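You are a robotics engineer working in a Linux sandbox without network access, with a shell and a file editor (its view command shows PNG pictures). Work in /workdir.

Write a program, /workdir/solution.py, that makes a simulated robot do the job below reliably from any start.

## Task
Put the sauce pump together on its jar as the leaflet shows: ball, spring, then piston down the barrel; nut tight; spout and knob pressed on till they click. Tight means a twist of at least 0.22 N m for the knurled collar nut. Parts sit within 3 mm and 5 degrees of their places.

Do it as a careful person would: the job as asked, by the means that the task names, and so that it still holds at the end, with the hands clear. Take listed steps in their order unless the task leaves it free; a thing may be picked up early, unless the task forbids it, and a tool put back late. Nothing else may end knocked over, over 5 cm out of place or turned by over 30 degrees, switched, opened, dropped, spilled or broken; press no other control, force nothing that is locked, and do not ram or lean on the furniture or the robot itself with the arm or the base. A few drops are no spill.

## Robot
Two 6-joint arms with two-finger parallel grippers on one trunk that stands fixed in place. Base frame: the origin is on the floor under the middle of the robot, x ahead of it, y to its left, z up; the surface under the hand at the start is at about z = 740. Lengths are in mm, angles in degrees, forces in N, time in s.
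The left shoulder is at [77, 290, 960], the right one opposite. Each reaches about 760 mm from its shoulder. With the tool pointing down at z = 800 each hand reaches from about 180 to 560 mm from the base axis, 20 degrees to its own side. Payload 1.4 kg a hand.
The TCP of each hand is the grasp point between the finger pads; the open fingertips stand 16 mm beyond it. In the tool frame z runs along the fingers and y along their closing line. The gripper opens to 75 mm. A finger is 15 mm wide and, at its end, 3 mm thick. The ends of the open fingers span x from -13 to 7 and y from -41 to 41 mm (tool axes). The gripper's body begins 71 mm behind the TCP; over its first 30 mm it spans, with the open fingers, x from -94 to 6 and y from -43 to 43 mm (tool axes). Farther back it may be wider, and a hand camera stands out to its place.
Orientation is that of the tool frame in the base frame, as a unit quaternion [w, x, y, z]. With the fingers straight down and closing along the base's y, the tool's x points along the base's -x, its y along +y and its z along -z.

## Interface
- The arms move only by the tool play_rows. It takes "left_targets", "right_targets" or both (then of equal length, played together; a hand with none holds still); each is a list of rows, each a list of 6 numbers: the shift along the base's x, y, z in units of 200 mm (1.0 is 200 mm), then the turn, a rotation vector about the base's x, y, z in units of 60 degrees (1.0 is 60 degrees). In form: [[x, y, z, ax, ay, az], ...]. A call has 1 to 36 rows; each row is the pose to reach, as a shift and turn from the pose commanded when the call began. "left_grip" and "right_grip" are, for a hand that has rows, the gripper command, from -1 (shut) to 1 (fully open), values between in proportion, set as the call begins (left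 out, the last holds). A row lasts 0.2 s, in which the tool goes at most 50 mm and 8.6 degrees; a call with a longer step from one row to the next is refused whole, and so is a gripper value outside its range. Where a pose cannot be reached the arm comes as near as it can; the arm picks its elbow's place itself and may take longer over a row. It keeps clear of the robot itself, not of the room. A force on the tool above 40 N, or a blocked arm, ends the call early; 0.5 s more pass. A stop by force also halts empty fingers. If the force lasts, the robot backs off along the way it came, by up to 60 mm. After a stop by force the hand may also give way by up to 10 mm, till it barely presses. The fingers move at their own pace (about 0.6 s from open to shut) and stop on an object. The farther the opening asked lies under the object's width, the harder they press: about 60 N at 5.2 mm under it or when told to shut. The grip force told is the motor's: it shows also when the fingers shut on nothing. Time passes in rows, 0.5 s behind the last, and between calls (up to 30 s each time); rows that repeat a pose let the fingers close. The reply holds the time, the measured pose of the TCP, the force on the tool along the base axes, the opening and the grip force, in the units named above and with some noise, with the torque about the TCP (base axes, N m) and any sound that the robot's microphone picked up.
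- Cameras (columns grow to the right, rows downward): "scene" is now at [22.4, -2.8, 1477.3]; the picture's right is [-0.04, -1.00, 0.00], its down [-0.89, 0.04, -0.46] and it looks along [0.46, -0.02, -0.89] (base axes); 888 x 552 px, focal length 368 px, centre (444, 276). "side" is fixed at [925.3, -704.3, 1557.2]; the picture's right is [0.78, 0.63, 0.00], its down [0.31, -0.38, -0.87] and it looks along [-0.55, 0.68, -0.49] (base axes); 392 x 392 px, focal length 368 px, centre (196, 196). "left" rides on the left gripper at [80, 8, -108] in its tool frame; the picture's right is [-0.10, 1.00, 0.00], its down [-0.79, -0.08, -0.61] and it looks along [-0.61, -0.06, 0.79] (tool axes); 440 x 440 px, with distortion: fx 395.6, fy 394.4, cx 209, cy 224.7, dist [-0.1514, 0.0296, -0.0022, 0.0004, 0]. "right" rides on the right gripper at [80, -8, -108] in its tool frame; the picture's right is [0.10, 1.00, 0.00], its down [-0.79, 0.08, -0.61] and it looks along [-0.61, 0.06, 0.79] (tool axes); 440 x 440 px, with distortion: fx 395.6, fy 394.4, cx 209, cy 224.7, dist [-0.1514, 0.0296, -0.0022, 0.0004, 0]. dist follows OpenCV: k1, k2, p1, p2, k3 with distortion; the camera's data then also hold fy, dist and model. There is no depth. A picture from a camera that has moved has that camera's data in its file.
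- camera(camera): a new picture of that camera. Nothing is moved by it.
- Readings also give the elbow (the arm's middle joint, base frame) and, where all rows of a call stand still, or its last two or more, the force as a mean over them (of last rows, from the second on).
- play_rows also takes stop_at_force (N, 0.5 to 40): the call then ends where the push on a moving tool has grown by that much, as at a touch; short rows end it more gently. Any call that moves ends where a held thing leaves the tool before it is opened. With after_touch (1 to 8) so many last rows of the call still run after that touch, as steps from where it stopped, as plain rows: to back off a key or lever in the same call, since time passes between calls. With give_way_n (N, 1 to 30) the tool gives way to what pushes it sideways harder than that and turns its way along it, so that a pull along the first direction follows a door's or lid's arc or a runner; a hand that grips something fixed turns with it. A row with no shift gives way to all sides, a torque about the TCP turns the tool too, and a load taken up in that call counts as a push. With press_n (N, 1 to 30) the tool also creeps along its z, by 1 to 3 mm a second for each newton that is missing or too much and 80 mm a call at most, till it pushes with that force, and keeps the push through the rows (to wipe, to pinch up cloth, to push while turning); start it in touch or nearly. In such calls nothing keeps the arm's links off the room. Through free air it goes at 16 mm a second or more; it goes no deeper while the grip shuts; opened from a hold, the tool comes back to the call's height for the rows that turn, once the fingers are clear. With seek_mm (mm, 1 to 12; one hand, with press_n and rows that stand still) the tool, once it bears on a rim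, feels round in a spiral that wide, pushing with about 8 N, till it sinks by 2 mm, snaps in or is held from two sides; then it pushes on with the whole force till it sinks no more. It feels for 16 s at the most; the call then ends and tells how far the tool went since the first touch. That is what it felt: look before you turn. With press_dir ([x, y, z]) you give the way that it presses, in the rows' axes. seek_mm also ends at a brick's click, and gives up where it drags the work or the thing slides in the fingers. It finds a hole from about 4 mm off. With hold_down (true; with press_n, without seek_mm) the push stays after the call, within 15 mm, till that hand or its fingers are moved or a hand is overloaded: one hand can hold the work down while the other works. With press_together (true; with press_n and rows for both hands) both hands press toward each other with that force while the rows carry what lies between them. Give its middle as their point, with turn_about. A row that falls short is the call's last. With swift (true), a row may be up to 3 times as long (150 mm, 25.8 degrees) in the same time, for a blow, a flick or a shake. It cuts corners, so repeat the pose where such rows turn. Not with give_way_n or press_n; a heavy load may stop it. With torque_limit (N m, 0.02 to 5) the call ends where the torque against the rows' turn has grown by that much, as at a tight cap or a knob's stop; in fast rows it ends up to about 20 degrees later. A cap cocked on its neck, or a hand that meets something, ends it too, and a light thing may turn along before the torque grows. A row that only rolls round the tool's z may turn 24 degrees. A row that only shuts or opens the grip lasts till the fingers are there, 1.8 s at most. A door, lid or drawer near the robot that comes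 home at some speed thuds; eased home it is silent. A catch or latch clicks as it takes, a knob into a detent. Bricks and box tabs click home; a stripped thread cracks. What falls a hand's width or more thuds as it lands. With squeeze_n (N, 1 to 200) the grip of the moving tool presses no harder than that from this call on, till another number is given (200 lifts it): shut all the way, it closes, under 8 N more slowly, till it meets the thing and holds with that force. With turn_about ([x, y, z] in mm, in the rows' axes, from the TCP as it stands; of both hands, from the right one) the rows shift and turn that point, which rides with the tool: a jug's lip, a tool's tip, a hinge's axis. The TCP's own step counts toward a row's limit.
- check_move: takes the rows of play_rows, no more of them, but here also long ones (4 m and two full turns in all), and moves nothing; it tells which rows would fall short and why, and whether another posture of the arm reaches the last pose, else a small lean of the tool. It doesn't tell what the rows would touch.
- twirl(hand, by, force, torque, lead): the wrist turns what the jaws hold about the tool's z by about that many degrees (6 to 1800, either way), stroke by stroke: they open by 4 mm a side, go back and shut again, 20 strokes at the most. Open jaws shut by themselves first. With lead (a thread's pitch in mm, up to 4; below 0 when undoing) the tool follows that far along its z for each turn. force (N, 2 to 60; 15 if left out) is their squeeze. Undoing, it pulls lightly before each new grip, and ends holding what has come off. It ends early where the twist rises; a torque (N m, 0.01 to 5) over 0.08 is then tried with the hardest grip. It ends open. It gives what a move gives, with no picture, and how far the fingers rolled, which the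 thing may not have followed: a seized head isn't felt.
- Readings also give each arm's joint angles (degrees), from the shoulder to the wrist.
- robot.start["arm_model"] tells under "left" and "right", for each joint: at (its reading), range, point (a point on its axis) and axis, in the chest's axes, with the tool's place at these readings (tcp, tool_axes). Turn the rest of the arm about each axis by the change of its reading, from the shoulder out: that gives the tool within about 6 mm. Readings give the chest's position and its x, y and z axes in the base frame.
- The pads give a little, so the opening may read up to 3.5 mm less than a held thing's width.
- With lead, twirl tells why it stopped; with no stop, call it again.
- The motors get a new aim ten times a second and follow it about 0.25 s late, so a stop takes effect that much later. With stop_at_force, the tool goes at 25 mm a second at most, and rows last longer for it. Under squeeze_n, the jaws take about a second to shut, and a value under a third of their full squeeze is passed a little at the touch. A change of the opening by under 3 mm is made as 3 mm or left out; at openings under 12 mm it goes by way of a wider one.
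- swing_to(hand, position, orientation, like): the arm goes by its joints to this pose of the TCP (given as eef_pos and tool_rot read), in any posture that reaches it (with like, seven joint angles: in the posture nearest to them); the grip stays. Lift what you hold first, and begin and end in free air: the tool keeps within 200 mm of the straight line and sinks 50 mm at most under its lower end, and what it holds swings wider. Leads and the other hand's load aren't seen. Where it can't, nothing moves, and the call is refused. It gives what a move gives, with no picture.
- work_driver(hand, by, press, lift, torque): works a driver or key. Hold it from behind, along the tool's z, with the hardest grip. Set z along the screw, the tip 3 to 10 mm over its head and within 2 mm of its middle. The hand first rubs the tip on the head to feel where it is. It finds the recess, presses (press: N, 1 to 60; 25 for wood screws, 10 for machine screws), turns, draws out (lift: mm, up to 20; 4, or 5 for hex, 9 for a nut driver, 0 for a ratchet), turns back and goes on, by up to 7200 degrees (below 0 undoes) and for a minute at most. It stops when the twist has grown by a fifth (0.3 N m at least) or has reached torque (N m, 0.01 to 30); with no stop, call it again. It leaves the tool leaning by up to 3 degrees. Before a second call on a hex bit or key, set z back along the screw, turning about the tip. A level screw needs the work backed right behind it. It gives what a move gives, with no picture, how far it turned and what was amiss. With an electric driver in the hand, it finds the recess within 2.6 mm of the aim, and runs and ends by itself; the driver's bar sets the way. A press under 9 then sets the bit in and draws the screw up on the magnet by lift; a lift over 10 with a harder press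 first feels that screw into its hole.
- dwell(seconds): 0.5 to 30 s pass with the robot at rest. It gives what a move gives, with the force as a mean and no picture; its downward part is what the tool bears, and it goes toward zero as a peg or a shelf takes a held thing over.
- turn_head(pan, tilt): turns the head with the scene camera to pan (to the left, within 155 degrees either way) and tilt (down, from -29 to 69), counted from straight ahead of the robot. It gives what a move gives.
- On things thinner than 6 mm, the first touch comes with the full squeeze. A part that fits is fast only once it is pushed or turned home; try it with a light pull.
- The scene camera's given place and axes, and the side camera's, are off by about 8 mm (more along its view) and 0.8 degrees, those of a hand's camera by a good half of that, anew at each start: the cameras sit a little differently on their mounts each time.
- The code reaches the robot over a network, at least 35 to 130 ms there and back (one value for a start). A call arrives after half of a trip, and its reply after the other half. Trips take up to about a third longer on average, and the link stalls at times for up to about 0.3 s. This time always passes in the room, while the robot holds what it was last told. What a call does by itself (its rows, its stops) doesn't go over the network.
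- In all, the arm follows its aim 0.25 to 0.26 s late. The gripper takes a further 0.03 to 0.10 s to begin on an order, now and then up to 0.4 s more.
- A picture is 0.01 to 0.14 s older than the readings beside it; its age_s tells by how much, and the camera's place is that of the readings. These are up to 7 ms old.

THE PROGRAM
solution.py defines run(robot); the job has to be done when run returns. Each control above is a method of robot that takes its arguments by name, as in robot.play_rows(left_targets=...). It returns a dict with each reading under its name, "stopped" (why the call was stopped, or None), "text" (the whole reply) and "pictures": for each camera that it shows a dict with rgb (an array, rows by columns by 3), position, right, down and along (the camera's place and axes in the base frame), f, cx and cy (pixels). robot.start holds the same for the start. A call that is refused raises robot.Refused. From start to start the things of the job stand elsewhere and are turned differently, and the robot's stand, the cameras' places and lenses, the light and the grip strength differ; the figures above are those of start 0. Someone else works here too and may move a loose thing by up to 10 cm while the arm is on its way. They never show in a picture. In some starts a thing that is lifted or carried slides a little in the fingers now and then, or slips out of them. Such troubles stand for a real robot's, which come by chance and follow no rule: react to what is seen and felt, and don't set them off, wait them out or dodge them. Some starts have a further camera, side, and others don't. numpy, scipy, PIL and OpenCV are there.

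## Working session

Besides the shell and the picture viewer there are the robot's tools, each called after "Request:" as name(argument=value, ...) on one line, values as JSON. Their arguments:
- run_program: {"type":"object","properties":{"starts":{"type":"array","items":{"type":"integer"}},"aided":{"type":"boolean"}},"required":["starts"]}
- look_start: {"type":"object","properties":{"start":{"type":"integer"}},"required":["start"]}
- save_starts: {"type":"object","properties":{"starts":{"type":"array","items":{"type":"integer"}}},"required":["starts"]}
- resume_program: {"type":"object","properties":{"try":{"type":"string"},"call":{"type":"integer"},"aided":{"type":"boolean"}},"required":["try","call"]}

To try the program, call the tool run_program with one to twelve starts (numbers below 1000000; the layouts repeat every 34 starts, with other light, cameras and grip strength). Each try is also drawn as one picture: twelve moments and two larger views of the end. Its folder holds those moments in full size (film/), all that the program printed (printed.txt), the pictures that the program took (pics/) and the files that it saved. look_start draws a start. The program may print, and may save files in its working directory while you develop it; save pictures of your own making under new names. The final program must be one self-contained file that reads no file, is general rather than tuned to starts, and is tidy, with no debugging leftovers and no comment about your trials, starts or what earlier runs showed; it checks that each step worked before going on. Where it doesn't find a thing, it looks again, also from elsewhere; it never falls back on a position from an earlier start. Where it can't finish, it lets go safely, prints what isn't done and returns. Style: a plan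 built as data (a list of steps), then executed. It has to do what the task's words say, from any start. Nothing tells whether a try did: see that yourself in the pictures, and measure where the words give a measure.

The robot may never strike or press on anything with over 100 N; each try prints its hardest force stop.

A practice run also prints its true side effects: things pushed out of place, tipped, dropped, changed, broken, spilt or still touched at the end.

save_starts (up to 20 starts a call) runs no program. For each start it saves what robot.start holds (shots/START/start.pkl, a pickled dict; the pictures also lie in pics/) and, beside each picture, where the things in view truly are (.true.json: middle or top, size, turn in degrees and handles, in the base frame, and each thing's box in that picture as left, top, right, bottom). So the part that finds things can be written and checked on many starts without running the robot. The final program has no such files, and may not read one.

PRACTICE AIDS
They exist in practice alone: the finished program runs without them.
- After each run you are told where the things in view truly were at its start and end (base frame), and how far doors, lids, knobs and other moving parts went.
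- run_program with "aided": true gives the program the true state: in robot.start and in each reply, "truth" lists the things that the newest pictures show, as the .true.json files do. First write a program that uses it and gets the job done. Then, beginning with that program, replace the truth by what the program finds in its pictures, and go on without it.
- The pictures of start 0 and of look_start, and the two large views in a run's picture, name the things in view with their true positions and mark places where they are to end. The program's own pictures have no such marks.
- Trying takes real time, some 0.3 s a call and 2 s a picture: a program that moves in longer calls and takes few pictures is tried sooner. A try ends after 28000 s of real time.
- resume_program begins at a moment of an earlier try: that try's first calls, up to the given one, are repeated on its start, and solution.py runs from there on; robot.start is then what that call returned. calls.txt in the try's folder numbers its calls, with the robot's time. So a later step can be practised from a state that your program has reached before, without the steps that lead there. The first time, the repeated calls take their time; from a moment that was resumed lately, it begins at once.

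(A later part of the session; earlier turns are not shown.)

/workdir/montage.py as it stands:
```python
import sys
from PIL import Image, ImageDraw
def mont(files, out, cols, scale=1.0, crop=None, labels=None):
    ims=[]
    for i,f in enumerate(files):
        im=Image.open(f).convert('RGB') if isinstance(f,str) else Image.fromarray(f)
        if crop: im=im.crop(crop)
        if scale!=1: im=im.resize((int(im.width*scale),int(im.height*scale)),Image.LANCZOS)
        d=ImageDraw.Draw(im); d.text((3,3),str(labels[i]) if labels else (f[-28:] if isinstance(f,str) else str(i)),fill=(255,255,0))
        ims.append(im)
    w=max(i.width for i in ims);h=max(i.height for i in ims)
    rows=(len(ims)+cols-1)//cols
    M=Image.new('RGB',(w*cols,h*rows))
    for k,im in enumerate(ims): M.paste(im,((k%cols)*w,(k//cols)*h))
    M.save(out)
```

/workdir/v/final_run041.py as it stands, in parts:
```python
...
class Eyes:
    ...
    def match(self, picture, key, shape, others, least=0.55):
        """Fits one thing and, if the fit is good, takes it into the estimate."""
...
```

Request:
run_program(starts=[306,307,308,309,310,316,318,320,323,325,327,330], aided=true)

```text
start 306: the program ran to its end; ended at 1429 s after 732 calls; force stops 0; side effects: none; picture: runs/042_start306/film.png
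truly, at the start (base frame, mm): sauce pump jar middle [465.0, -15.0, 810.0], turned -85.0 degrees; pump lid middle [518.0, 331.0, 766.0], turned 149.0 degrees; pump barrel middle [362.0, 383.0, 805.0], turned 107.0 degrees; steel valve ball middle [308.0, 215.0, 772.0], turned -90.0 degrees; pump spring middle [249.0, 255.0, 782.0], turned 58.0 degrees; pump piston middle [512.0, 127.0, 793.0], turned 74.0 degrees; yellow guide bush middle [426.0, -142.0, 762.0], turned 41.0 degrees; knurled collar nut middle [269.0, -189.0, 765.0], turned -61.0 degrees; pump spout middle [440.0, -269.0, 779.0], turned -70.0 degrees; brown pump knob middle [257.0, -352.0, 760.0], turned -46.0 degrees; green pump board middle [389.0, 55.0, 759.0], turned -90.0 degrees
truly, at the end (base frame, mm): sauce pump jar middle [465.0, -16.0, 810.0], turned -85.0 degrees; pump lid middle [465.0, -16.0, 878.0], turned 94.0 degrees; pump barrel middle [465.0, -15.0, 849.0], turned 65.0 degrees; pump spring middle [464.0, -16.0, 850.0], turned 23.0 degrees; pump piston middle [464.0, -16.0, 925.0], turned 71.0 degrees; yellow guide bush middle [465.0, -16.0, 910.0], turned -106.0 degrees; knurled collar nut middle [465.0, -16.0, 898.0], turned -105.0 degrees; pump spout middle [423.0, -19.0, 971.0], turned -85.0 degrees; brown pump knob middle [464.0, -16.0, 993.0], turned -1.0 degrees
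lay the lid on the jar: INJECTED drop
lay the lid on the jar: the left arm was stopped: stopped in row 6 (left hand): the held thing left the tool; the commanded pose is now the measured one
put the ball down the barrel: INJECTED drop
slide the bush down the rod: INJECTED drop
press the knob on: INJECTED drop
The pump is together.

start 307: the program ran to its end; ended at 1213 s after 693 calls; force stops 0; side effects: none; picture: runs/042_start307/film.png
truly, at the start (base frame, mm): sauce pump jar middle [494.0, 118.0, 810.0], turned -20.0 degrees; pump lid middle [382.0, 474.0, 766.0], turned 40.0 degrees; pump barrel middle [531.0, 254.0, 805.0], turned -53.0 degrees; steel valve ball middle [310.0, 260.0, 772.0], turned -87.0 degrees; pump spring middle [280.0, 64.0, 782.0], turned 38.0 degrees; pump piston middle [371.0, 225.0, 793.0], turned -99.0 degrees; yellow guide bush middle [278.0, -59.0, 762.0], turned 31.0 degrees; knurled collar nut middle [291.0, -289.0, 765.0], turned 108.0 degrees; pump spout middle [462.0, -218.0, 779.0], turned -67.0 degrees; brown pump knob middle [510.0, -284.0, 760.0], turned -28.0 degrees; green pump board middle [397.0, 104.0, 759.0], turned -87.0 degrees
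truly, at the end (base frame, mm): sauce pump jar middle [494.0, 118.0, 810.0], turned -20.0 degrees; pump lid middle [494.0, 118.0, 878.0], turned -21.0 degrees; pump barrel middle [494.0, 117.0, 849.0], turned -81.0 degrees; pump spring middle [493.0, 118.0, 850.0], turned 62.0 degrees; pump piston middle [493.0, 117.0, 925.0], turned -112.0 degrees; yellow guide bush middle [494.0, 117.0, 910.0], turned -78.0 degrees; knurled collar nut middle [494.0, 118.0, 898.0], turned 141.0 degrees; pump spout middle [479.0, 78.0, 971.0], turned -20.0 degrees; brown pump knob middle [493.0, 117.0, 993.0], turned 37.0 degrees
lay the lid on the jar: INJECTED drop
put the ball down the barrel: INJECTED drop
slide the bush down the rod: INJECTED drop
press the knob on: INJECTED drop
The pump is together.

start 308: the program ran to its end; ended at 1184 s after 667 calls; force stops 0; side effects: none; picture: runs/042_start308/film.png
truly, at the start (base frame, mm): sauce pump jar middle [298.0, 121.0, 810.0], turned -17.0 degrees; pump lid middle [478.0, 456.0, 766.0], turned -99.0 degrees; pump barrel middle [220.0, 304.0, 805.0], turned -90.0 degrees; steel valve ball middle [278.0, 283.0, 772.0], turned -87.0 degrees; pump spring middle [328.0, 328.0, 782.0], turned -166.0 degrees; pump piston middle [373.0, -1.0, 793.0], turned 114.0 degrees; yellow guide bush middle [475.0, 149.0, 762.0], turned 178.0 degrees; knurled collar nut middle [257.0, -120.0, 765.0], turned 65.0 degrees; pump spout middle [431.0, -195.0, 779.0], turned -67.0 degrees; brown pump knob middle [335.0, -111.0, 760.0], turned -151.0 degrees; green pump board middle [365.0, 127.0, 759.0], turned -87.0 degrees
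truly, at the end (base frame, mm): sauce pump jar middle [297.0, 121.0, 810.0], turned -17.0 degrees; pump lid middle [298.0, 121.0, 878.0], turned 163.0 degrees; pump barrel middle [297.0, 121.0, 849.0], turned -164.0 degrees; pump spring middle [296.0, 121.0, 850.0], turned 154.0 degrees; pump piston middle [297.0, 121.0, 925.0], turned 128.0 degrees; yellow guide bush middle [297.0, 121.0, 910.0], turned -156.0 degrees; knurled collar nut middle [298.0, 121.0, 898.0], turned 55.0 degrees; pump spout middle [285.0, 81.0, 971.0], turned -17.0 degrees; brown pump knob middle [297.0, 121.0, 993.0], turned -124.0 degrees
put the spring down the barrel: INJECTED drop
slide the bush down the rod: the bush is not where it was
slide the bush down the rod: INJECTED drop
set the nut on the lid's neck: INJECTED drop
press the spout on, over the label: INJECTED drop
press the knob on: INJECTED drop
The pump is together.

start 309: the program ran to its end; ended at 1238 s after 711 calls; force stops 0; side effects: none; picture: runs/042_start309/film.png
truly, at the start (base frame, mm): sauce pump jar middle [432.0, 63.0, 810.0], turned 80.0 degrees; pump lid middle [440.0, 449.0, 766.0], turned -30.0 degrees; pump barrel middle [273.0, 308.0, 805.0], turned 137.0 degrees; steel valve ball middle [286.0, 253.0, 772.0], turned -90.0 degrees; pump spring middle [307.0, 450.0, 782.0], turned 59.0 degrees; pump piston middle [224.0, 31.0, 793.0], turned 101.0 degrees; yellow guide bush middle [242.0, -45.0, 762.0], turned -172.0 degrees; knurled collar nut middle [358.0, -139.0, 765.0], turned 54.0 degrees; pump spout middle [417.0, -231.0, 779.0], turned -70.0 degrees; brown pump knob middle [318.0, -225.0, 760.0], turned -91.0 degrees; green pump board middle [366.0, 94.0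, 759.0], turned -90.0 degrees; sauce pump leaflet middle [709.0, 294.0, 873.0], turned -75.0 degrees
truly, at the end (base frame, mm): sauce pump jar middle [432.0, 63.0, 810.0], turned 80.0 degrees; pump lid middle [432.0, 63.0, 878.0], turned -100.0 degrees; pump barrel middle [433.0, 63.0, 849.0], turned 123.0 degrees; pump spring middle [433.0, 62.0, 850.0], turned -21.0 degrees; pump piston middle [433.0, 63.0, 925.0], turned 124.0 degrees; yellow guide bush middle [433.0, 63.0, 910.0], turned -118.0 degrees; knurled collar nut middle [432.0, 63.0, 898.0], turned 67.0 degrees; pump spout middle [475.0, 58.0, 971.0], turned 83.0 degrees; brown pump knob middle [433.0, 63.0, 993.0], turned -86.0 degrees
lay the lid on the jar: INJECTED drop
put the ball down the barrel: INJECTED drop
put the spring down the barrel: the left arm was stopped: stopped in row 6 (left hand): the held thing left the tool; the commanded pose is now the measured one
slide the bush down the rod: INJECTED drop
slide the bush down the rod: the bush is not where it was
press the knob on: INJECTED drop
The pump is together.

start 310: the program ran to its end; ended at 1200 s after 663 calls; force stops 0; side effects: pump nut is still touched; picture: runs/042_start310/film.png
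truly, at the start (base frame, mm): sauce pump jar middle [465.0, 185.0, 810.0], turned 0.0 degrees; pump lid middle [510.0, 396.0, 766.0], turned 153.0 degrees; pump barrel middle [267.0, 243.0, 805.0], turned -125.0 degrees; steel valve ball middle [310.0, 312.0, 772.0], turned -89.0 degrees; pump spring middle [377.0, 509.0, 782.0], turned -80.0 degrees; pump piston middle [255.0, 28.0, 793.0], turned -8.0 degrees; yellow guide bush middle [264.0, 128.0, 762.0], turned 46.0 degrees; knurled collar nut middle [384.0, -278.0, 763.0], turned -81.0 degrees; pump spout middle [450.0, -170.0, 779.0], turned -69.0 degrees; brown pump knob middle [269.0, -201.0, 760.0], turned 47.0 degrees; green pump board middle [393.0, 154.0, 759.0], turned -89.0 degrees
truly, at the end (base frame, mm): sauce pump jar middle [465.0, 185.0, 810.0], turned 0.0 degrees; pump lid middle [464.0, 184.0, 878.0], turned 180.0 degrees; pump barrel middle [464.0, 184.0, 849.0], turned -104.0 degrees; pump spring middle [464.0, 185.0, 850.0], turned -115.0 degrees; pump piston middle [465.0, 184.0, 925.0], turned 31.0 degrees; yellow guide bush middle [464.0, 184.0, 910.0], turned 46.0 degrees; knurled collar nut middle [188.0, 542.0, 985.0], turned 99.0 degrees; pump spout middle [450.0, -170.0, 779.0], turned -69.0 degrees; brown pump knob middle [269.0, -201.0, 760.0], turned 47.0 degrees
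put the ball down the barrel: the right arm was stopped: out of reach
put the spring down the barrel: INJECTED drop
slide the bush down the rod: INJECTED drop
set the nut on the lid's neck: INJECTED drop
set the nut on the lid's neck: no grasp takes the nut to its place
set the nut on the lid's neck: no grasp takes the nut to its place
set the nut on the lid's neck: no grasp takes the nut to its place
set the nut on the lid's neck: no grasp takes the nut to its place
set the nut on the lid's neck: no grasp takes the nut to its place
set the nut on the lid's neck: no grasp takes the nut to its place
set the nut on the lid's neck: the nut did not go into its place
while stopping: the nut cannot be put down as it is held
not done: from set the nut on the lid's neck

start 316: the program ran to its end; ended at 1444 s after 761 calls; force stops 0; side effects: none; picture: runs/042_start316/film.png
truly, at the start (base frame, mm): sauce pump jar middle [437.0, 51.0, 810.0], turned -137.0 degrees; pump lid middle [544.0, 403.0, 766.0], turned 71.0 degrees; pump barrel middle [552.0, 197.0, 805.0], turned 128.0 degrees; steel valve ball middle [355.0, 264.0, 772.0], turned -89.0 degrees; pump spring middle [303.0, 171.0, 782.0], turned 85.0 degrees; pump piston middle [580.0, -51.0, 793.0], turned -77.0 degrees; yellow guide bush middle [563.0, 117.0, 762.0], turned 176.0 degrees; knurled collar nut middle [369.0, -161.0, 765.0], turned 89.0 degrees; pump spout middle [494.0, -218.0, 779.0], turned -69.0 degrees; brown pump knob middle [326.0, -289.0, 760.0], turned -79.0 degrees; green pump board middle [438.0, 105.0, 759.0], turned -89.0 degrees
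truly, at the end (base frame, mm): sauce pump jar middle [437.0, 51.0, 810.0], turned -137.0 degrees; pump lid middle [437.0, 51.0, 878.0], turned 42.0 degrees; pump barrel middle [436.0, 51.0, 849.0], turned 102.0 degrees; pump spring middle [435.0, 51.0, 850.0], turned 61.0 degrees; pump piston middle [436.0, 51.0, 925.0], turned -66.0 degrees; yellow guide bush middle [436.0, 51.0, 910.0], turned -84.0 degrees; knurled collar nut middle [437.0, 51.0, 898.0], turned 73.0 degrees; pump spout middle [407.0, 82.0, 971.0], turned -137.0 degrees; brown pump knob middle [436.0, 51.0, 993.0], turned -46.0 degrees
put the spring down the barrel: INJECTED drop
slide the bush down the rod: INJECTED drop
set the nut on the lid's neck: INJECTED drop
press the spout on, over the label: INJECTED drop
press the knob on: INJECTED drop
The pump is together.

start 318: the program ran to its end; ended at 845 s after 483 calls; force stops 0; side effects: none; picture: runs/042_start318/film.png
truly, at the start (base frame, mm): sauce pump jar middle [405.0, -50.0, 810.0], turned -121.0 degrees; pump lid middle [543.0, 369.0, 766.0], turned -173.0 degrees; pump barrel middle [522.0, 146.0, 805.0], turned -113.0 degrees; steel valve ball middle [415.0, 160.0, 772.0], turned -90.0 degrees; pump spring middle [440.0, 337.0, 782.0], turned -112.0 degrees; pump piston middle [635.0, -224.0, 793.0], turned 106.0 degrees; yellow guide bush middle [636.0, -52.0, 762.0], turned 68.0 degrees; knurled collar nut middle [395.0, -261.0, 765.0], turned 163.0 degrees; pump spout middle [546.0, -324.0, 779.0], turned -70.0 degrees; brown pump knob middle [555.0, -233.0, 760.0], turned 60.0 degrees; green pump board middle [495.0, 0.0, 759.0], turned -90.0 degrees
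truly, at the end (base frame, mm): sauce pump jar middle [405.0, -50.0, 810.0], turned -121.0 degrees; pump lid middle [405.0, -50.0, 878.0], turned 59.0 degrees; pump barrel middle [404.0, -51.0, 849.0], turned -144.0 degrees; pump spring middle [403.0, -50.0, 850.0], turned -175.0 degrees; pump piston middle [404.0, -50.0, 925.0], turned 136.0 degrees; yellow guide bush middle [404.0, -50.0, 910.0], turned 56.0 degrees; knurled collar nut middle [462.0, -159.0, 765.0], turned -109.0 degrees; pump spout middle [546.0, -324.0, 779.0], turned -70.0 degrees; brown pump knob middle [555.0, -233.0, 760.0], turned 60.0 degrees
put the spring down the barrel: INJECTED drop
slide the bush down the rod: INJECTED drop
set the nut on the lid's neck: INJECTED drop
set the nut on the lid's neck: no grasp takes the nut to its place
set the nut on the lid's neck: no grasp takes the nut to its place
set the nut on the lid's neck: no grasp takes the nut to its place
set the nut on the lid's neck: no grasp takes the nut to its place
set the nut on the lid's neck: no grasp takes the nut to its place
set the nut on the lid's neck: no grasp takes the nut to its place
set the nut on the lid's neck: no grasp takes the nut to its place
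not done: from set the nut on the lid's neck

start 320: the program ran to its end; ended at 1531 s after 811 calls; force stops 0; side effects: none; picture: runs/042_start320/film.png
truly, at the start (base frame, mm): sauce pump jar middle [461.0, -50.0, 810.0], turned -113.0 degrees; pump lid middle [636.0, 221.0, 766.0], turned -100.0 degrees; pump barrel middle [559.0, 327.0, 805.0], turned 8.0 degrees; steel valve ball middle [415.0, 110.0, 772.0], turned -90.0 degrees; pump spring middle [374.0, 217.0, 782.0], turned -59.0 degrees; pump piston middle [515.0, -196.0, 793.0], turned 36.0 degrees; yellow guide bush middle [332.0, -15.0, 756.0], turned 20.0 degrees; knurled collar nut middle [348.0, -292.0, 765.0], turned 89.0 degrees; pump spout middle [546.0, -374.0, 779.0], turned -70.0 degrees; brown pump knob middle [435.0, -379.0, 760.0], turned -14.0 degrees; green pump board middle [495.0, -50.0, 759.0], turned -90.0 degrees
truly, at the end (base frame, mm): sauce pump jar middle [461.0, -50.0, 810.0], turned -114.0 degrees; pump lid middle [461.0, -49.0, 878.0], turned -114.0 degrees; pump barrel middle [462.0, -49.0, 849.0], turned -53.0 degrees; pump spring middle [461.0, -48.0, 850.0], turned -94.0 degrees; pump piston middle [462.0, -48.0, 925.0], turned 34.0 degrees; yellow guide bush middle [462.0, -48.0, 910.0], turned -56.0 degrees; knurled collar nut middle [461.0, -49.0, 898.0], turned 83.0 degrees; pump spout middle [423.0, -32.0, 971.0], turned -113.0 degrees; brown pump knob middle [462.0, -48.0, 993.0], turned 22.0 degrees
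lay the lid on the jar: the left arm was stopped: stopped in row 6 (left hand): the held thing left the tool; the commanded pose is now the measured one
hang the barrel in the lid: INJECTED drop
put the piston down the barrel: INJECTED drop
set the nut on the lid's neck: INJECTED drop
press the spout on, over the label: INJECTED drop
press the spout on, over the label: the fingers did not close on the spout
The pump is together.

start 323: the program ran to its end; ended at 333 s after 162 calls; force stops 0; side effects: none; picture: runs/042_start323/film.png
truly, at the start (base frame, mm): sauce pump jar middle [397.0, 14.0, 810.0], turned 35.0 degrees; pump lid middle [553.0, 293.0, 766.0], turned 120.0 degrees; pump barrel middle [357.0, 275.0, 805.0], turned -7.0 degrees; steel valve ball middle [365.0, 160.0, 772.0], turned -90.0 degrees; pump spring middle [591.0, 92.0, 782.0], turned 167.0 degrees; pump piston middle [579.0, -170.0, 793.0], turned -88.0 degrees; yellow guide bush middle [436.0, -128.0, 762.0], turned -35.0 degrees; knurled collar nut middle [326.0, -337.0, 765.0], turned 168.0 degrees; pump spout middle [496.0, -324.0, 779.0], turned -70.0 degrees; brown pump knob middle [297.0, -235.0, 760.0], turned -149.0 degrees; green pump board middle [445.0, 0.0, 759.0], turned -90.0 degrees
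truly, at the end (base frame, mm): sauce pump jar middle [397.0, 14.0, 810.0], turned 35.0 degrees; pump lid middle [496.0, 114.0, 781.0], turned 67.0 degrees; pump barrel middle [357.0, 275.0, 805.0], turned -7.0 degrees; steel valve ball middle [365.0, 160.0, 772.0], turned -90.0 degrees; pump spring middle [591.0, 92.0, 782.0], turned 167.0 degrees; pump piston middle [579.0, -170.0, 793.0], turned -88.0 degrees; yellow guide bush middle [436.0, -128.0, 762.0], turned -35.0 degrees; knurled collar nut middle [326.0, -337.0, 765.0], turned 168.0 degrees; pump spout middle [496.0, -324.0, 779.0], turned -70.0 degrees; brown pump knob middle [297.0, -235.0, 760.0], turned -149.0 degrees
lay the lid on the jar: INJECTED drop
lay the lid on the jar: no grasp takes the lid to its place
lay the lid on the jar: no grasp takes the lid to its place
lay the lid on the jar: no grasp takes the lid to its place
lay the lid on the jar: no grasp takes the lid to its place
lay the lid on the jar: no grasp takes the lid to its place
lay the lid on the jar: no grasp takes the lid to its place
lay the lid on the jar: no grasp takes the lid to its place
not done: from lay the lid on the jar

start 325: the program ran to its end; ended at 1074 s after 659 calls; force stops 0; side effects: none; picture: runs/042_start325/film.png
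truly, at the start (base frame, mm): sauce pump jar middle [401.0, -82.0, 810.0], turned 22.0 degrees; pump lid middle [568.0, 252.0, 766.0], turned -129.0 degrees; pump barrel middle [491.0, 127.0, 805.0], turned 139.0 degrees; steel valve ball middle [390.0, 75.0, 772.0], turned -92.0 degrees; pump spring middle [429.0, 182.0, 782.0], turned -7.0 degrees; pump piston middle [594.0, -67.0, 793.0], turned 30.0 degrees; yellow guide bush middle [577.0, -264.0, 762.0], turned 93.0 degrees; knurled collar nut middle [382.0, -362.0, 765.0], turned 117.0 degrees; pump spout middle [506.0, -413.0, 779.0], turned -72.0 degrees; brown pump knob middle [491.0, -329.0, 760.0], turned 176.0 degrees
truly, at the end (base frame, mm): sauce pump jar middle [401.0, -82.0, 810.0], turned 22.0 degrees; pump lid middle [401.0, -81.0, 878.0], turned -158.0 degrees; pump barrel middle [401.0, -82.0, 849.0], turned 118.0 degrees; steel valve ball middle [406.0, -51.0, 881.0], turned -101.0 degrees; pump spring middle [429.0, 182.0, 782.0], turned -7.0 degrees; pump piston middle [594.0, -67.0, 793.0], turned 30.0 degrees; yellow guide bush middle [577.0, -264.0, 762.0], turned 93.0 degrees; knurled collar nut middle [382.0, -362.0, 765.0], turned 117.0 degrees; pump spout middle [506.0, -413.0, 779.0], turned -72.0 degrees; brown pump knob middle [491.0, -329.0, 760.0], turned 176.0 degrees
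lay the lid on the jar: INJECTED drop
put the ball down the barrel: INJECTED drop
put the ball down the barrel: the ball was not found
put the ball down the barrel: the fingers did not close on the ball
put the ball down the barrel: the ball was not found
put the ball down the barrel: the fingers did not close on the ball
put the ball down the barrel: the ball was not found
put the ball down the barrel: the fingers did not close on the ball
put the ball down the barrel: the ball was not found
not done: from put the ball down the barrel

start 327: the program ran to its end; ended at 1485 s after 729 calls; force stops 0; side effects: none; picture: runs/042_start327/film.png
truly, at the start (base frame, mm): sauce pump jar middle [326.0, 228.0, 810.0], turned 14.0 degrees; pump lid middle [351.0, 484.0, 766.0], turned -55.0 degrees; pump barrel middle [325.0, 364.0, 805.0], turned 83.0 degrees; steel valve ball middle [268.0, 341.0, 772.0], turned -90.0 degrees; pump spring middle [223.0, 126.0, 782.0], turned -90.0 degrees; pump piston middle [293.0, 7.0, 793.0], turned -138.0 degrees; yellow guide bush middle [478.0, 174.0, 762.0], turned 21.0 degrees; knurled collar nut middle [219.0, -86.0, 765.0], turned -81.0 degrees; pump spout middle [401.0, -143.0, 779.0], turned -70.0 degrees; brown pump knob middle [365.0, -221.0, 760.0], turned 18.0 degrees; green pump board middle [349.0, 181.0, 759.0], turned -90.0 degrees; sauce pump leaflet middle [669.0, 348.0, 873.0], turned -76.0 degrees
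truly, at the end (base frame, mm): sauce pump jar middle [326.0, 228.0, 810.0], turned 14.0 degrees; pump lid middle [325.0, 228.0, 878.0], turned -166.0 degrees; pump barrel middle [325.0, 228.0, 849.0], turned 60.0 degrees; pump spring middle [337.0, 178.0, 885.0], turned -88.0 degrees; pump piston middle [293.0, 7.0, 793.0], turned -138.0 degrees; yellow guide bush middle [478.0, 174.0, 762.0], turned 21.0 degrees; knurled collar nut middle [219.0, -86.0, 765.0], turned -81.0 degrees; pump spout middle [401.0, -143.0, 779.0], turned -70.0 degrees; brown pump knob middle [365.0, -221.0, 760.0], turned 18.0 degrees; green pump board middle [349.0, 181.0, 759.0], turned -90.0 degrees
lay the lid on the jar: the left arm was stopped: stopped in row 6 (left hand): the held thing left the tool; the commanded pose is now the measured one
put the spring down the barrel: INJECTED drop
put the spring down the barrel: the spring was not found
put the spring down the barrel: the spring was not found
put the spring down the barrel: the spring was not found
put the spring down the barrel: the spring was not found
put the spring down the barrel: no grasp takes the spring to its place
CRASH

start 330: the program ran to its end; ended at 1295 s after 693 calls; force stops 0; side effects: none; picture: runs/042_start330/film.png
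truly, at the start (base frame, mm): sauce pump jar middle [515.0, -68.0, 810.0], turned 103.0 degrees; pump lid middle [447.0, 260.0, 766.0], turned 104.0 degrees; pump barrel middle [289.0, 246.0, 805.0], turned -157.0 degrees; steel valve ball middle [348.0, 100.0, 772.0], turned -88.0 degrees; pump spring middle [446.0, 104.0, 782.0], turned 172.0 degrees; pump piston middle [444.0, -227.0, 793.0], turned 109.0 degrees; yellow guide bush middle [560.0, -253.0, 762.0], turned 21.0 degrees; knurled collar nut middle [305.0, -351.0, 765.0], turned 35.0 degrees; pump spout middle [496.0, -379.0, 779.0], turned -68.0 degrees; brown pump knob middle [308.0, -429.0, 760.0], turned -64.0 degrees; green pump board middle [433.0, -57.0, 759.0], turned -88.0 degrees
truly, at the end (base frame, mm): sauce pump jar middle [515.0, -68.0, 810.0], turned 102.0 degrees; pump lid middle [515.0, -68.0, 878.0], turned 102.0 degrees; pump piston middle [514.0, -67.0, 925.0], turned -163.0 degrees; yellow guide bush middle [514.0, -67.0, 910.0], turned 46.0 degrees; knurled collar nut middle [515.0, -68.0, 898.0], turned 65.0 degrees; pump spout middle [555.0, -58.0, 971.0], turned 102.0 degrees; brown pump knob middle [514.0, -67.0, 993.0], turned 10.0 degrees
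hang the barrel in the lid: INJECTED drop
put the piston down the barrel: INJECTED drop
set the nut on the lid's neck: INJECTED drop
press the spout on, over the label: INJECTED drop
The pump is together.
```

```bash
cd /workdir; for s in 310 318 323 325 327; do echo "== $s"; ls runs/042_start$s | grep cp | tr '\n' ' '; echo; grep -E "DROPPED|TRUTH|sure|CRASH|==" runs/042_start$s/log.txt | awk '/DROPPED/{f=1} f' | tail -14 | cut -c1-190; done
```

```text
== 310
cp01_53.pkl cp02_105.pkl cp03_143.pkl cp04_191.pkl cp04_215.pkl cp05_265.pkl cp06_324.pkl cp06_347.pkl cp07_400.pkl cp07_426.pkl 
[438] TRUTH nut [574.0, -88.0, 761.0] [738.0, 783.0] yaw -30.0 tilt 169 belief [572.8 -85.2 760.3] 775.56 90.06 169.49
[452] sure nut [572.8 -85.1 760.4] 169.31
[452] TRUTH nut [574.0, -88.0, 761.0] [738.0, 783.0] yaw -30.0 tilt 169 belief [572.8 -85.1 760.4] 775.63 90.03 169.31
[466] sure nut [572.8 -85.  760.3] 169.32
[466] TRUTH nut [574.0, -88.0, 761.0] [738.0, 783.0] yaw -30.0 tilt 169 belief [572.8 -85.  760.3] 775.58 90.08 169.32
[486] sure nut [572.6 -85.1 760.4] 169.31
[486] TRUTH nut [574.0, -88.0, 761.0] [738.0, 783.0] yaw -30.0 tilt 169 belief [572.6 -85.1 760.4] 775.66 90.01 169.31
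[503] sure nut [572.6 -85.1 760.5] 169.43
[503] TRUTH nut [574.0, -88.0, 761.0] [738.0, 783.0] yaw -30.0 tilt 169 belief [572.6 -85.1 760.5] 775.77 89.95 169.43
[518] sure nut [572.7 -85.2 760.4] 169.54
[518] TRUTH nut [574.0, -88.0, 761.0] [738.0, 783.0] yaw -30.0 tilt 169 belief [572.7 -85.2 760.4] 775.63 90.02 169.54
[535] sure nut [572.7 -85.2 761.1] 11.53
[535] TRUTH nut [574.0, -88.0, 761.0] [738.0, 783.0] yaw -30.0 tilt 169 belief [572.7 -85.2 761.1] 745.88 89.97 11.53
[535] == nut left 2.26 lean 52.0 w 55.8 to lid
== 318
cp01_44.pkl cp02_90.pkl cp03_137.pkl cp04_169.pkl cp04_191.pkl cp05_247.pkl cp06_286.pkl cp06_313.pkl cp07_367.pkl cp07_389.pkl 
[401] sure nut [ 465.  -154.2  765.5] 179.98
[401] TRUTH nut [462.0, -159.0, 765.0] [750.0, 781.0] yaw -109.0 tilt 180 belief [ 465.  -154.2  765.5] 780.97 90.02 179.98
[414] sure nut [ 465.  -154.   765.5] 179.98
[414] TRUTH nut [462.0, -159.0, 765.0] [750.0, 781.0] yaw -109.0 tilt 180 belief [ 465.  -154.   765.5] 780.98 90.02 179.98
[427] sure nut [ 465.1 -154.1  765.5] 179.98
[427] TRUTH nut [462.0, -159.0, 765.0] [750.0, 781.0] yaw -109.0 tilt 180 belief [ 465.1 -154.1  765.5] 780.96 89.99 179.98
[440] sure nut [ 465.  -154.2  765.5] 179.98
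[440] TRUTH nut [462.0, -159.0, 765.0] [750.0, 781.0] yaw -109.0 tilt 180 belief [ 465.  -154.2  765.5] 780.97 90.02 179.98
[453] sure nut [ 465.1 -154.2  765.5] 179.98
[453] TRUTH nut [462.0, -159.0, 765.0] [750.0, 781.0] yaw -109.0 tilt 180 belief [ 465.1 -154.2  765.5] 780.98 89.99 179.98
[466] sure nut [ 465.1 -154.2  765.5] 179.98
[466] TRUTH nut [462.0, -159.0, 765.0] [750.0, 781.0] yaw -109.0 tilt 180 belief [ 465.1 -154.2  765.5] 780.98 90.01 179.98
[479] sure nut [ 465.  -154.2  765.5] 179.98
[479] TRUTH nut [462.0, -159.0, 765.0] [750.0, 781.0] yaw -109.0 tilt 180 belief [ 465.  -154.2  765.5] 780.97 90.02 179.98
== 323
cp01_51.pkl cp01_69.pkl 
[80] sure lid [498.3 119.3 769.9] 158.82
[80] TRUTH lid [496.0, 114.0, 781.0] [747.0, 814.0] yaw 67.0 tilt 21 belief [498.3 119.3 769.9] 784.84 247.62 158.82
[93] sure lid [498.1 119.5 769.9] 158.83
[93] TRUTH lid [496.0, 114.0, 781.0] [747.0, 814.0] yaw 67.0 tilt 21 belief [498.1 119.5 769.9] 784.79 247.62 158.83
[106] sure lid [498.  119.5 770. ] 158.8
[106] TRUTH lid [496.0, 114.0, 781.0] [747.0, 814.0] yaw 67.0 tilt 21 belief [498.  119.5 770. ] 784.91 247.54 158.8
[119] sure lid [498.  119.4 769.9] 158.77
[119] TRUTH lid [496.0, 114.0, 781.0] [747.0, 814.0] yaw 67.0 tilt 21 belief [498.  119.4 769.9] 784.8 247.52 158.77
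[132] sure lid [498.3 119.5 769.7] 158.84
[132] TRUTH lid [496.0, 114.0, 781.0] [747.0, 814.0] yaw 67.0 tilt 21 belief [498.3 119.5 769.7] 784.65 247.59 158.84
[145] sure lid [497.9 119.4 770. ] 158.59
[145] TRUTH lid [496.0, 114.0, 781.0] [747.0, 814.0] yaw 67.0 tilt 21 belief [497.9 119.4 770. ] 784.91 247.55 158.59
[158] sure lid [497.7 119.4 770. ] 158.66
[158] TRUTH lid [496.0, 114.0, 781.0] [747.0, 814.0] yaw 67.0 tilt 21 belief [497.7 119.4 770. ] 784.95 247.56 158.66
== 325
cp01_40.pkl cp01_58.pkl cp02_95.pkl cp03_132.pkl cp03_155.pkl 
[96] == barrel left 2.4 lean 35.0 w 42 to lid
[132] TRUTH barrel [401.0, -82.0, 849.0] [794.0, 904.0] yaw 118.0 tilt 0 belief [404.3 -83.5 849.5] 794.63 69.47 0.5
[133] TRUTH ball [390.0, 75.0, 772.0] [765.0, 780.0] yaw -92.0 tilt 0 belief [392.6  74.3 771.8] 764.26 89.09 2.15
[133] == ball right 0.82 lean 10.0 w 15 to barrel
[151] DROPPED ball from [408.7 -52.6 953.1]
[265] sure ball [393.   74.6 772.1] 0.49
[265] TRUTH ball [406.0, -51.0, 881.0] [873.0, 890.0] yaw -101.0 tilt 4 belief [393.   74.6 772.1] 764.58 88.14 0.49
[265] == ball right 0.96 lean 0.0 w 15 to barrel
[402] sure ball [393.   74.6 772.1] 0.69
[402] TRUTH ball [406.0, -51.0, 881.0] [873.0, 890.0] yaw -101.0 tilt 4 belief [393.   74.6 772.1] 764.58 88.16 0.69
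[402] == ball left 1.16 lean 20.0 w 15 to barrel
[530] sure ball [392.8  74.5 772. ] 0.52
[530] TRUTH ball [406.0, -51.0, 881.0] [873.0, 890.0] yaw -101.0 tilt 4 belief [392.8  74.5 772. ] 764.52 88.13 0.52
[530] == ball right 1.18 lean 20.0 w 15 to barrel
== 327
cp01_36.pkl cp01_50.pkl cp02_95.pkl cp03_134.pkl cp04_168.pkl cp04_193.pkl 
[189] DROPPED spring from [289.7 174.2 924.1]
[704] sure spring [153.7  55.2 751.2] 90.63
[704] TRUTH spring [337.0, 178.0, 885.0] [874.0, 896.0] yaw -88.0 tilt 90 belief [153.7  55.2 751.2] 751.57 89.72 90.63
[729] CRASH  eye)
    return self.track(self.shoot(camera), [name for name in TRACKED if name in self.sure - {without}])
```

```bash
cd /workdir && python3 - <<'E'
from montage import mont
import glob,re
def after(s,call,n):
    L=open('runs/042_start%d/log.txt'%s).read().split('\n'); out=[]
    for l in L:
        m=re.match(r'\[(\d+)\] pic (\d+) (\w+)',l)
        if m and int(m[1])>=call:
            f='runs/042_start%d/o%03d_%s.jpg'%(s,int(m[2]),m[3])
            if f not in out: out.append(f)
    return out[:n]
fs=[]
for s,c in ((310,426),(318,389),(323,69)):
    a=[f for f in after(s,c,12) if 'scene' not in f][:3]; fs+=a
mont(fs,'v/m1.png',3,0.6)
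fs=[[f for f in after(s,c,5) if 'scene' in f][-1] for s,c in ((323,69),(325,155),(327,193),(318,389))]
mont(fs,'v/m2.png',2,1.0,crop=(450,230,1350,800))
E
grep -A3 DROPPED runs/042_start3*/log.txt -h | grep DROPPED | wc -l
for s in 306 307 308 309 310 316 318 320 323 325 327 330; do awk -v s=$s '/DROPPED/{n=$3; from=$0; sub(/.*from/,"",from); f=1} f&&/TRUTH/&&$3==n{t=$0; sub(/belief.*/,"",t); sub(/.*TRUTH/,"",t); print s, t, "from", from; f=0}' runs/042_start$s/log.txt; done | sort -k2,2 | cut -c1-150
```

```text
40
306  ball [425.0, 83.0, 757.0] [749.0, 766.0] yaw -109.0 tilt 9  from  [425.3  84.2 887.3]
307  ball [343.0, 247.0, 757.0] [750.0, 765.0] yaw -89.0 tilt 2  from  [344.2 244.7 872.1]
309  ball [342.0, 213.0, 757.0] [749.0, 766.0] yaw -95.0 tilt 5  from  [340.  214.9 888. ]
325  ball [406.0, -51.0, 881.0] [873.0, 890.0] yaw -101.0 tilt 4  from  [408.7 -52.6 953.1]
320  barrel [568.0, 169.0, 805.0] [750.0, 860.0] yaw -7.0 tilt 0  from  [566.4 172.6 850.7]
330  barrel [411.0, 143.0, 805.0] [750.0, 860.0] yaw -170.0 tilt 0  from  [411.6 145.3 837.3]
306  bush [461.0, -96.0, 762.0] [750.0, 774.0] yaw 50.0 tilt 0  from  [461.3 -99.5 907.6]
307  bush [450.0, 24.0, 762.0] [750.0, 774.0] yaw 54.0 tilt 0  from  [450.   21.3 925.6]
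308  bush [458.0, 221.0, 762.0] [750.0, 774.0] yaw 178.0 tilt 0  from  [457.  223.1 894.2]
309  bush [277.0, -40.0, 762.0] [750.0, 774.0] yaw -167.0 tilt 0  from  [274.9 -39.  918.5]
310  bush [371.0, 85.0, 762.0] [750.0, 774.0] yaw 69.0 tilt 0  from  [405.  117.1 935.5]
316  bush [533.0, 98.0, 762.0] [750.0, 774.0] yaw 168.0 tilt 0  from  [535.2 102.  926.4]
318  bush [611.0, -44.0, 762.0] [750.0, 774.0] yaw 70.0 tilt 0  from  [614.4 -37.7 874.2]
306  knob [364.0, -299.0, 760.0] [750.0, 770.0] yaw -18.0 tilt 0  from  [ 365.7 -299.4  856.5]
307  knob [580.0, -113.0, 750.0] [740.0, 760.0] yaw -9.0 tilt 0  from  [ 581.1 -116.   875.5]
308  knob [330.0, -93.0, 760.0] [750.0, 770.0] yaw -150.0 tilt 0  from  [329.7 -89.6 906.2]
309  knob [403.0, -117.0, 760.0] [750.0, 770.0] yaw -79.0 tilt 0  from  [ 399.8 -117.2  892. ]
316  knob [462.0, -125.0, 760.0] [750.0, 770.0] yaw -59.0 tilt 0  from  [ 462.6 -120.7  912.6]
306  lid [533.0, 222.0, 777.0] [736.0, 818.0] yaw 131.0 tilt 18  from  [530.  219.2 870.3]
307  lid [380.0, 473.0, 766.0] [750.0, 782.0] yaw 41.0 tilt 0  from  [380.8 472.8 893.1]
309  lid [494.0, 247.0, 776.0] [737.0, 815.0] yaw -74.0 tilt 19  from  [491.5 258.8 866.9]
323  lid [496.0, 114.0, 781.0] [747.0, 814.0] yaw 67.0 tilt 21  from  [500.6 137.1 864. ]
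325  lid [561.0, 253.0, 766.0] [750.0, 782.0] yaw -129.0 tilt 0  from  [568.  252.4 894.5]
308  nut [309.0, -32.0, 765.0] [750.0, 781.0] yaw 76.0 tilt 0  from  [308.5 -31.8 913.3]
310  nut [574.0, -88.0, 761.0] [738.0, 783.0] yaw -30.0 tilt 169  from  [ 507.2 -133.8  856.8]
316  nut [357.0, -143.0, 765.0] [750.0, 781.0] yaw 89.0 tilt 0  from  [ 356.5 -139.4  893.9]
318  nut [462.0, -159.0, 765.0] [750.0, 781.0] yaw -109.0 tilt 180  from  [ 448.2 -121.8  945.1]
320  nut [447.0, -190.0, 765.0] [750.0, 781.0] yaw 96.0 tilt 0  from  [ 443.2 -195.   896.7]
330  nut [465.0, -259.0, 765.0] [750.0, 781.0] yaw 61.0 tilt 0  from  [ 464.5 -259.1  896.5]
320  piston [496.0, -201.0, 793.0] [750.0, 837.0] yaw 37.0 tilt 0  from  [ 493.1 -198.4  939.6]
330  piston [523.0, -183.0, 759.0] [744.0, 775.0] yaw -77.0 tilt 95  from  [ 513.2 -128.1  917.1]
308  spout [421.0, -104.0, 768.0] [746.0, 790.0] yaw -44.0 tilt 2  from  [450.8 -73.1 807.9]
316  spout [477.0, -195.0, 759.0] [742.0, 777.0] yaw -155.0 tilt 90  from  [ 519.9 -194.5  863.1]
320  spout [488.0, -134.0, 768.0] [746.0, 790.0] yaw -99.0 tilt 2  from  [ 524.4 -140.3  928.9]
330  spout [477.0, -335.0, 768.0] [746.0, 790.0] yaw -94.0 tilt 2  from  [ 504.3 -341.8  795.9]
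308  spring [348.0, 226.0, 761.0] [745.0, 777.0] yaw -1.0 tilt 90  from  [319.5 147.5 956.1]
310  spring [471.0, 362.0, 782.0] [750.0, 814.0] yaw -107.0 tilt 0  from  [468.  364.9 862.7]
316  spring [329.0, 150.0, 782.0] [750.0, 814.0] yaw 85.0 tilt 0  from  [328.8 153.5 862.5]
318  spring [476.0, 100.0, 782.0] [750.0, 814.0] yaw -137.0 tilt 0  from  [478.9 107.4 877.1]
327  spring [337.0, 178.0, 885.0] [874.0, 896.0] yaw -88.0 tilt 90  from  [289.7 174.2 924.1]
```

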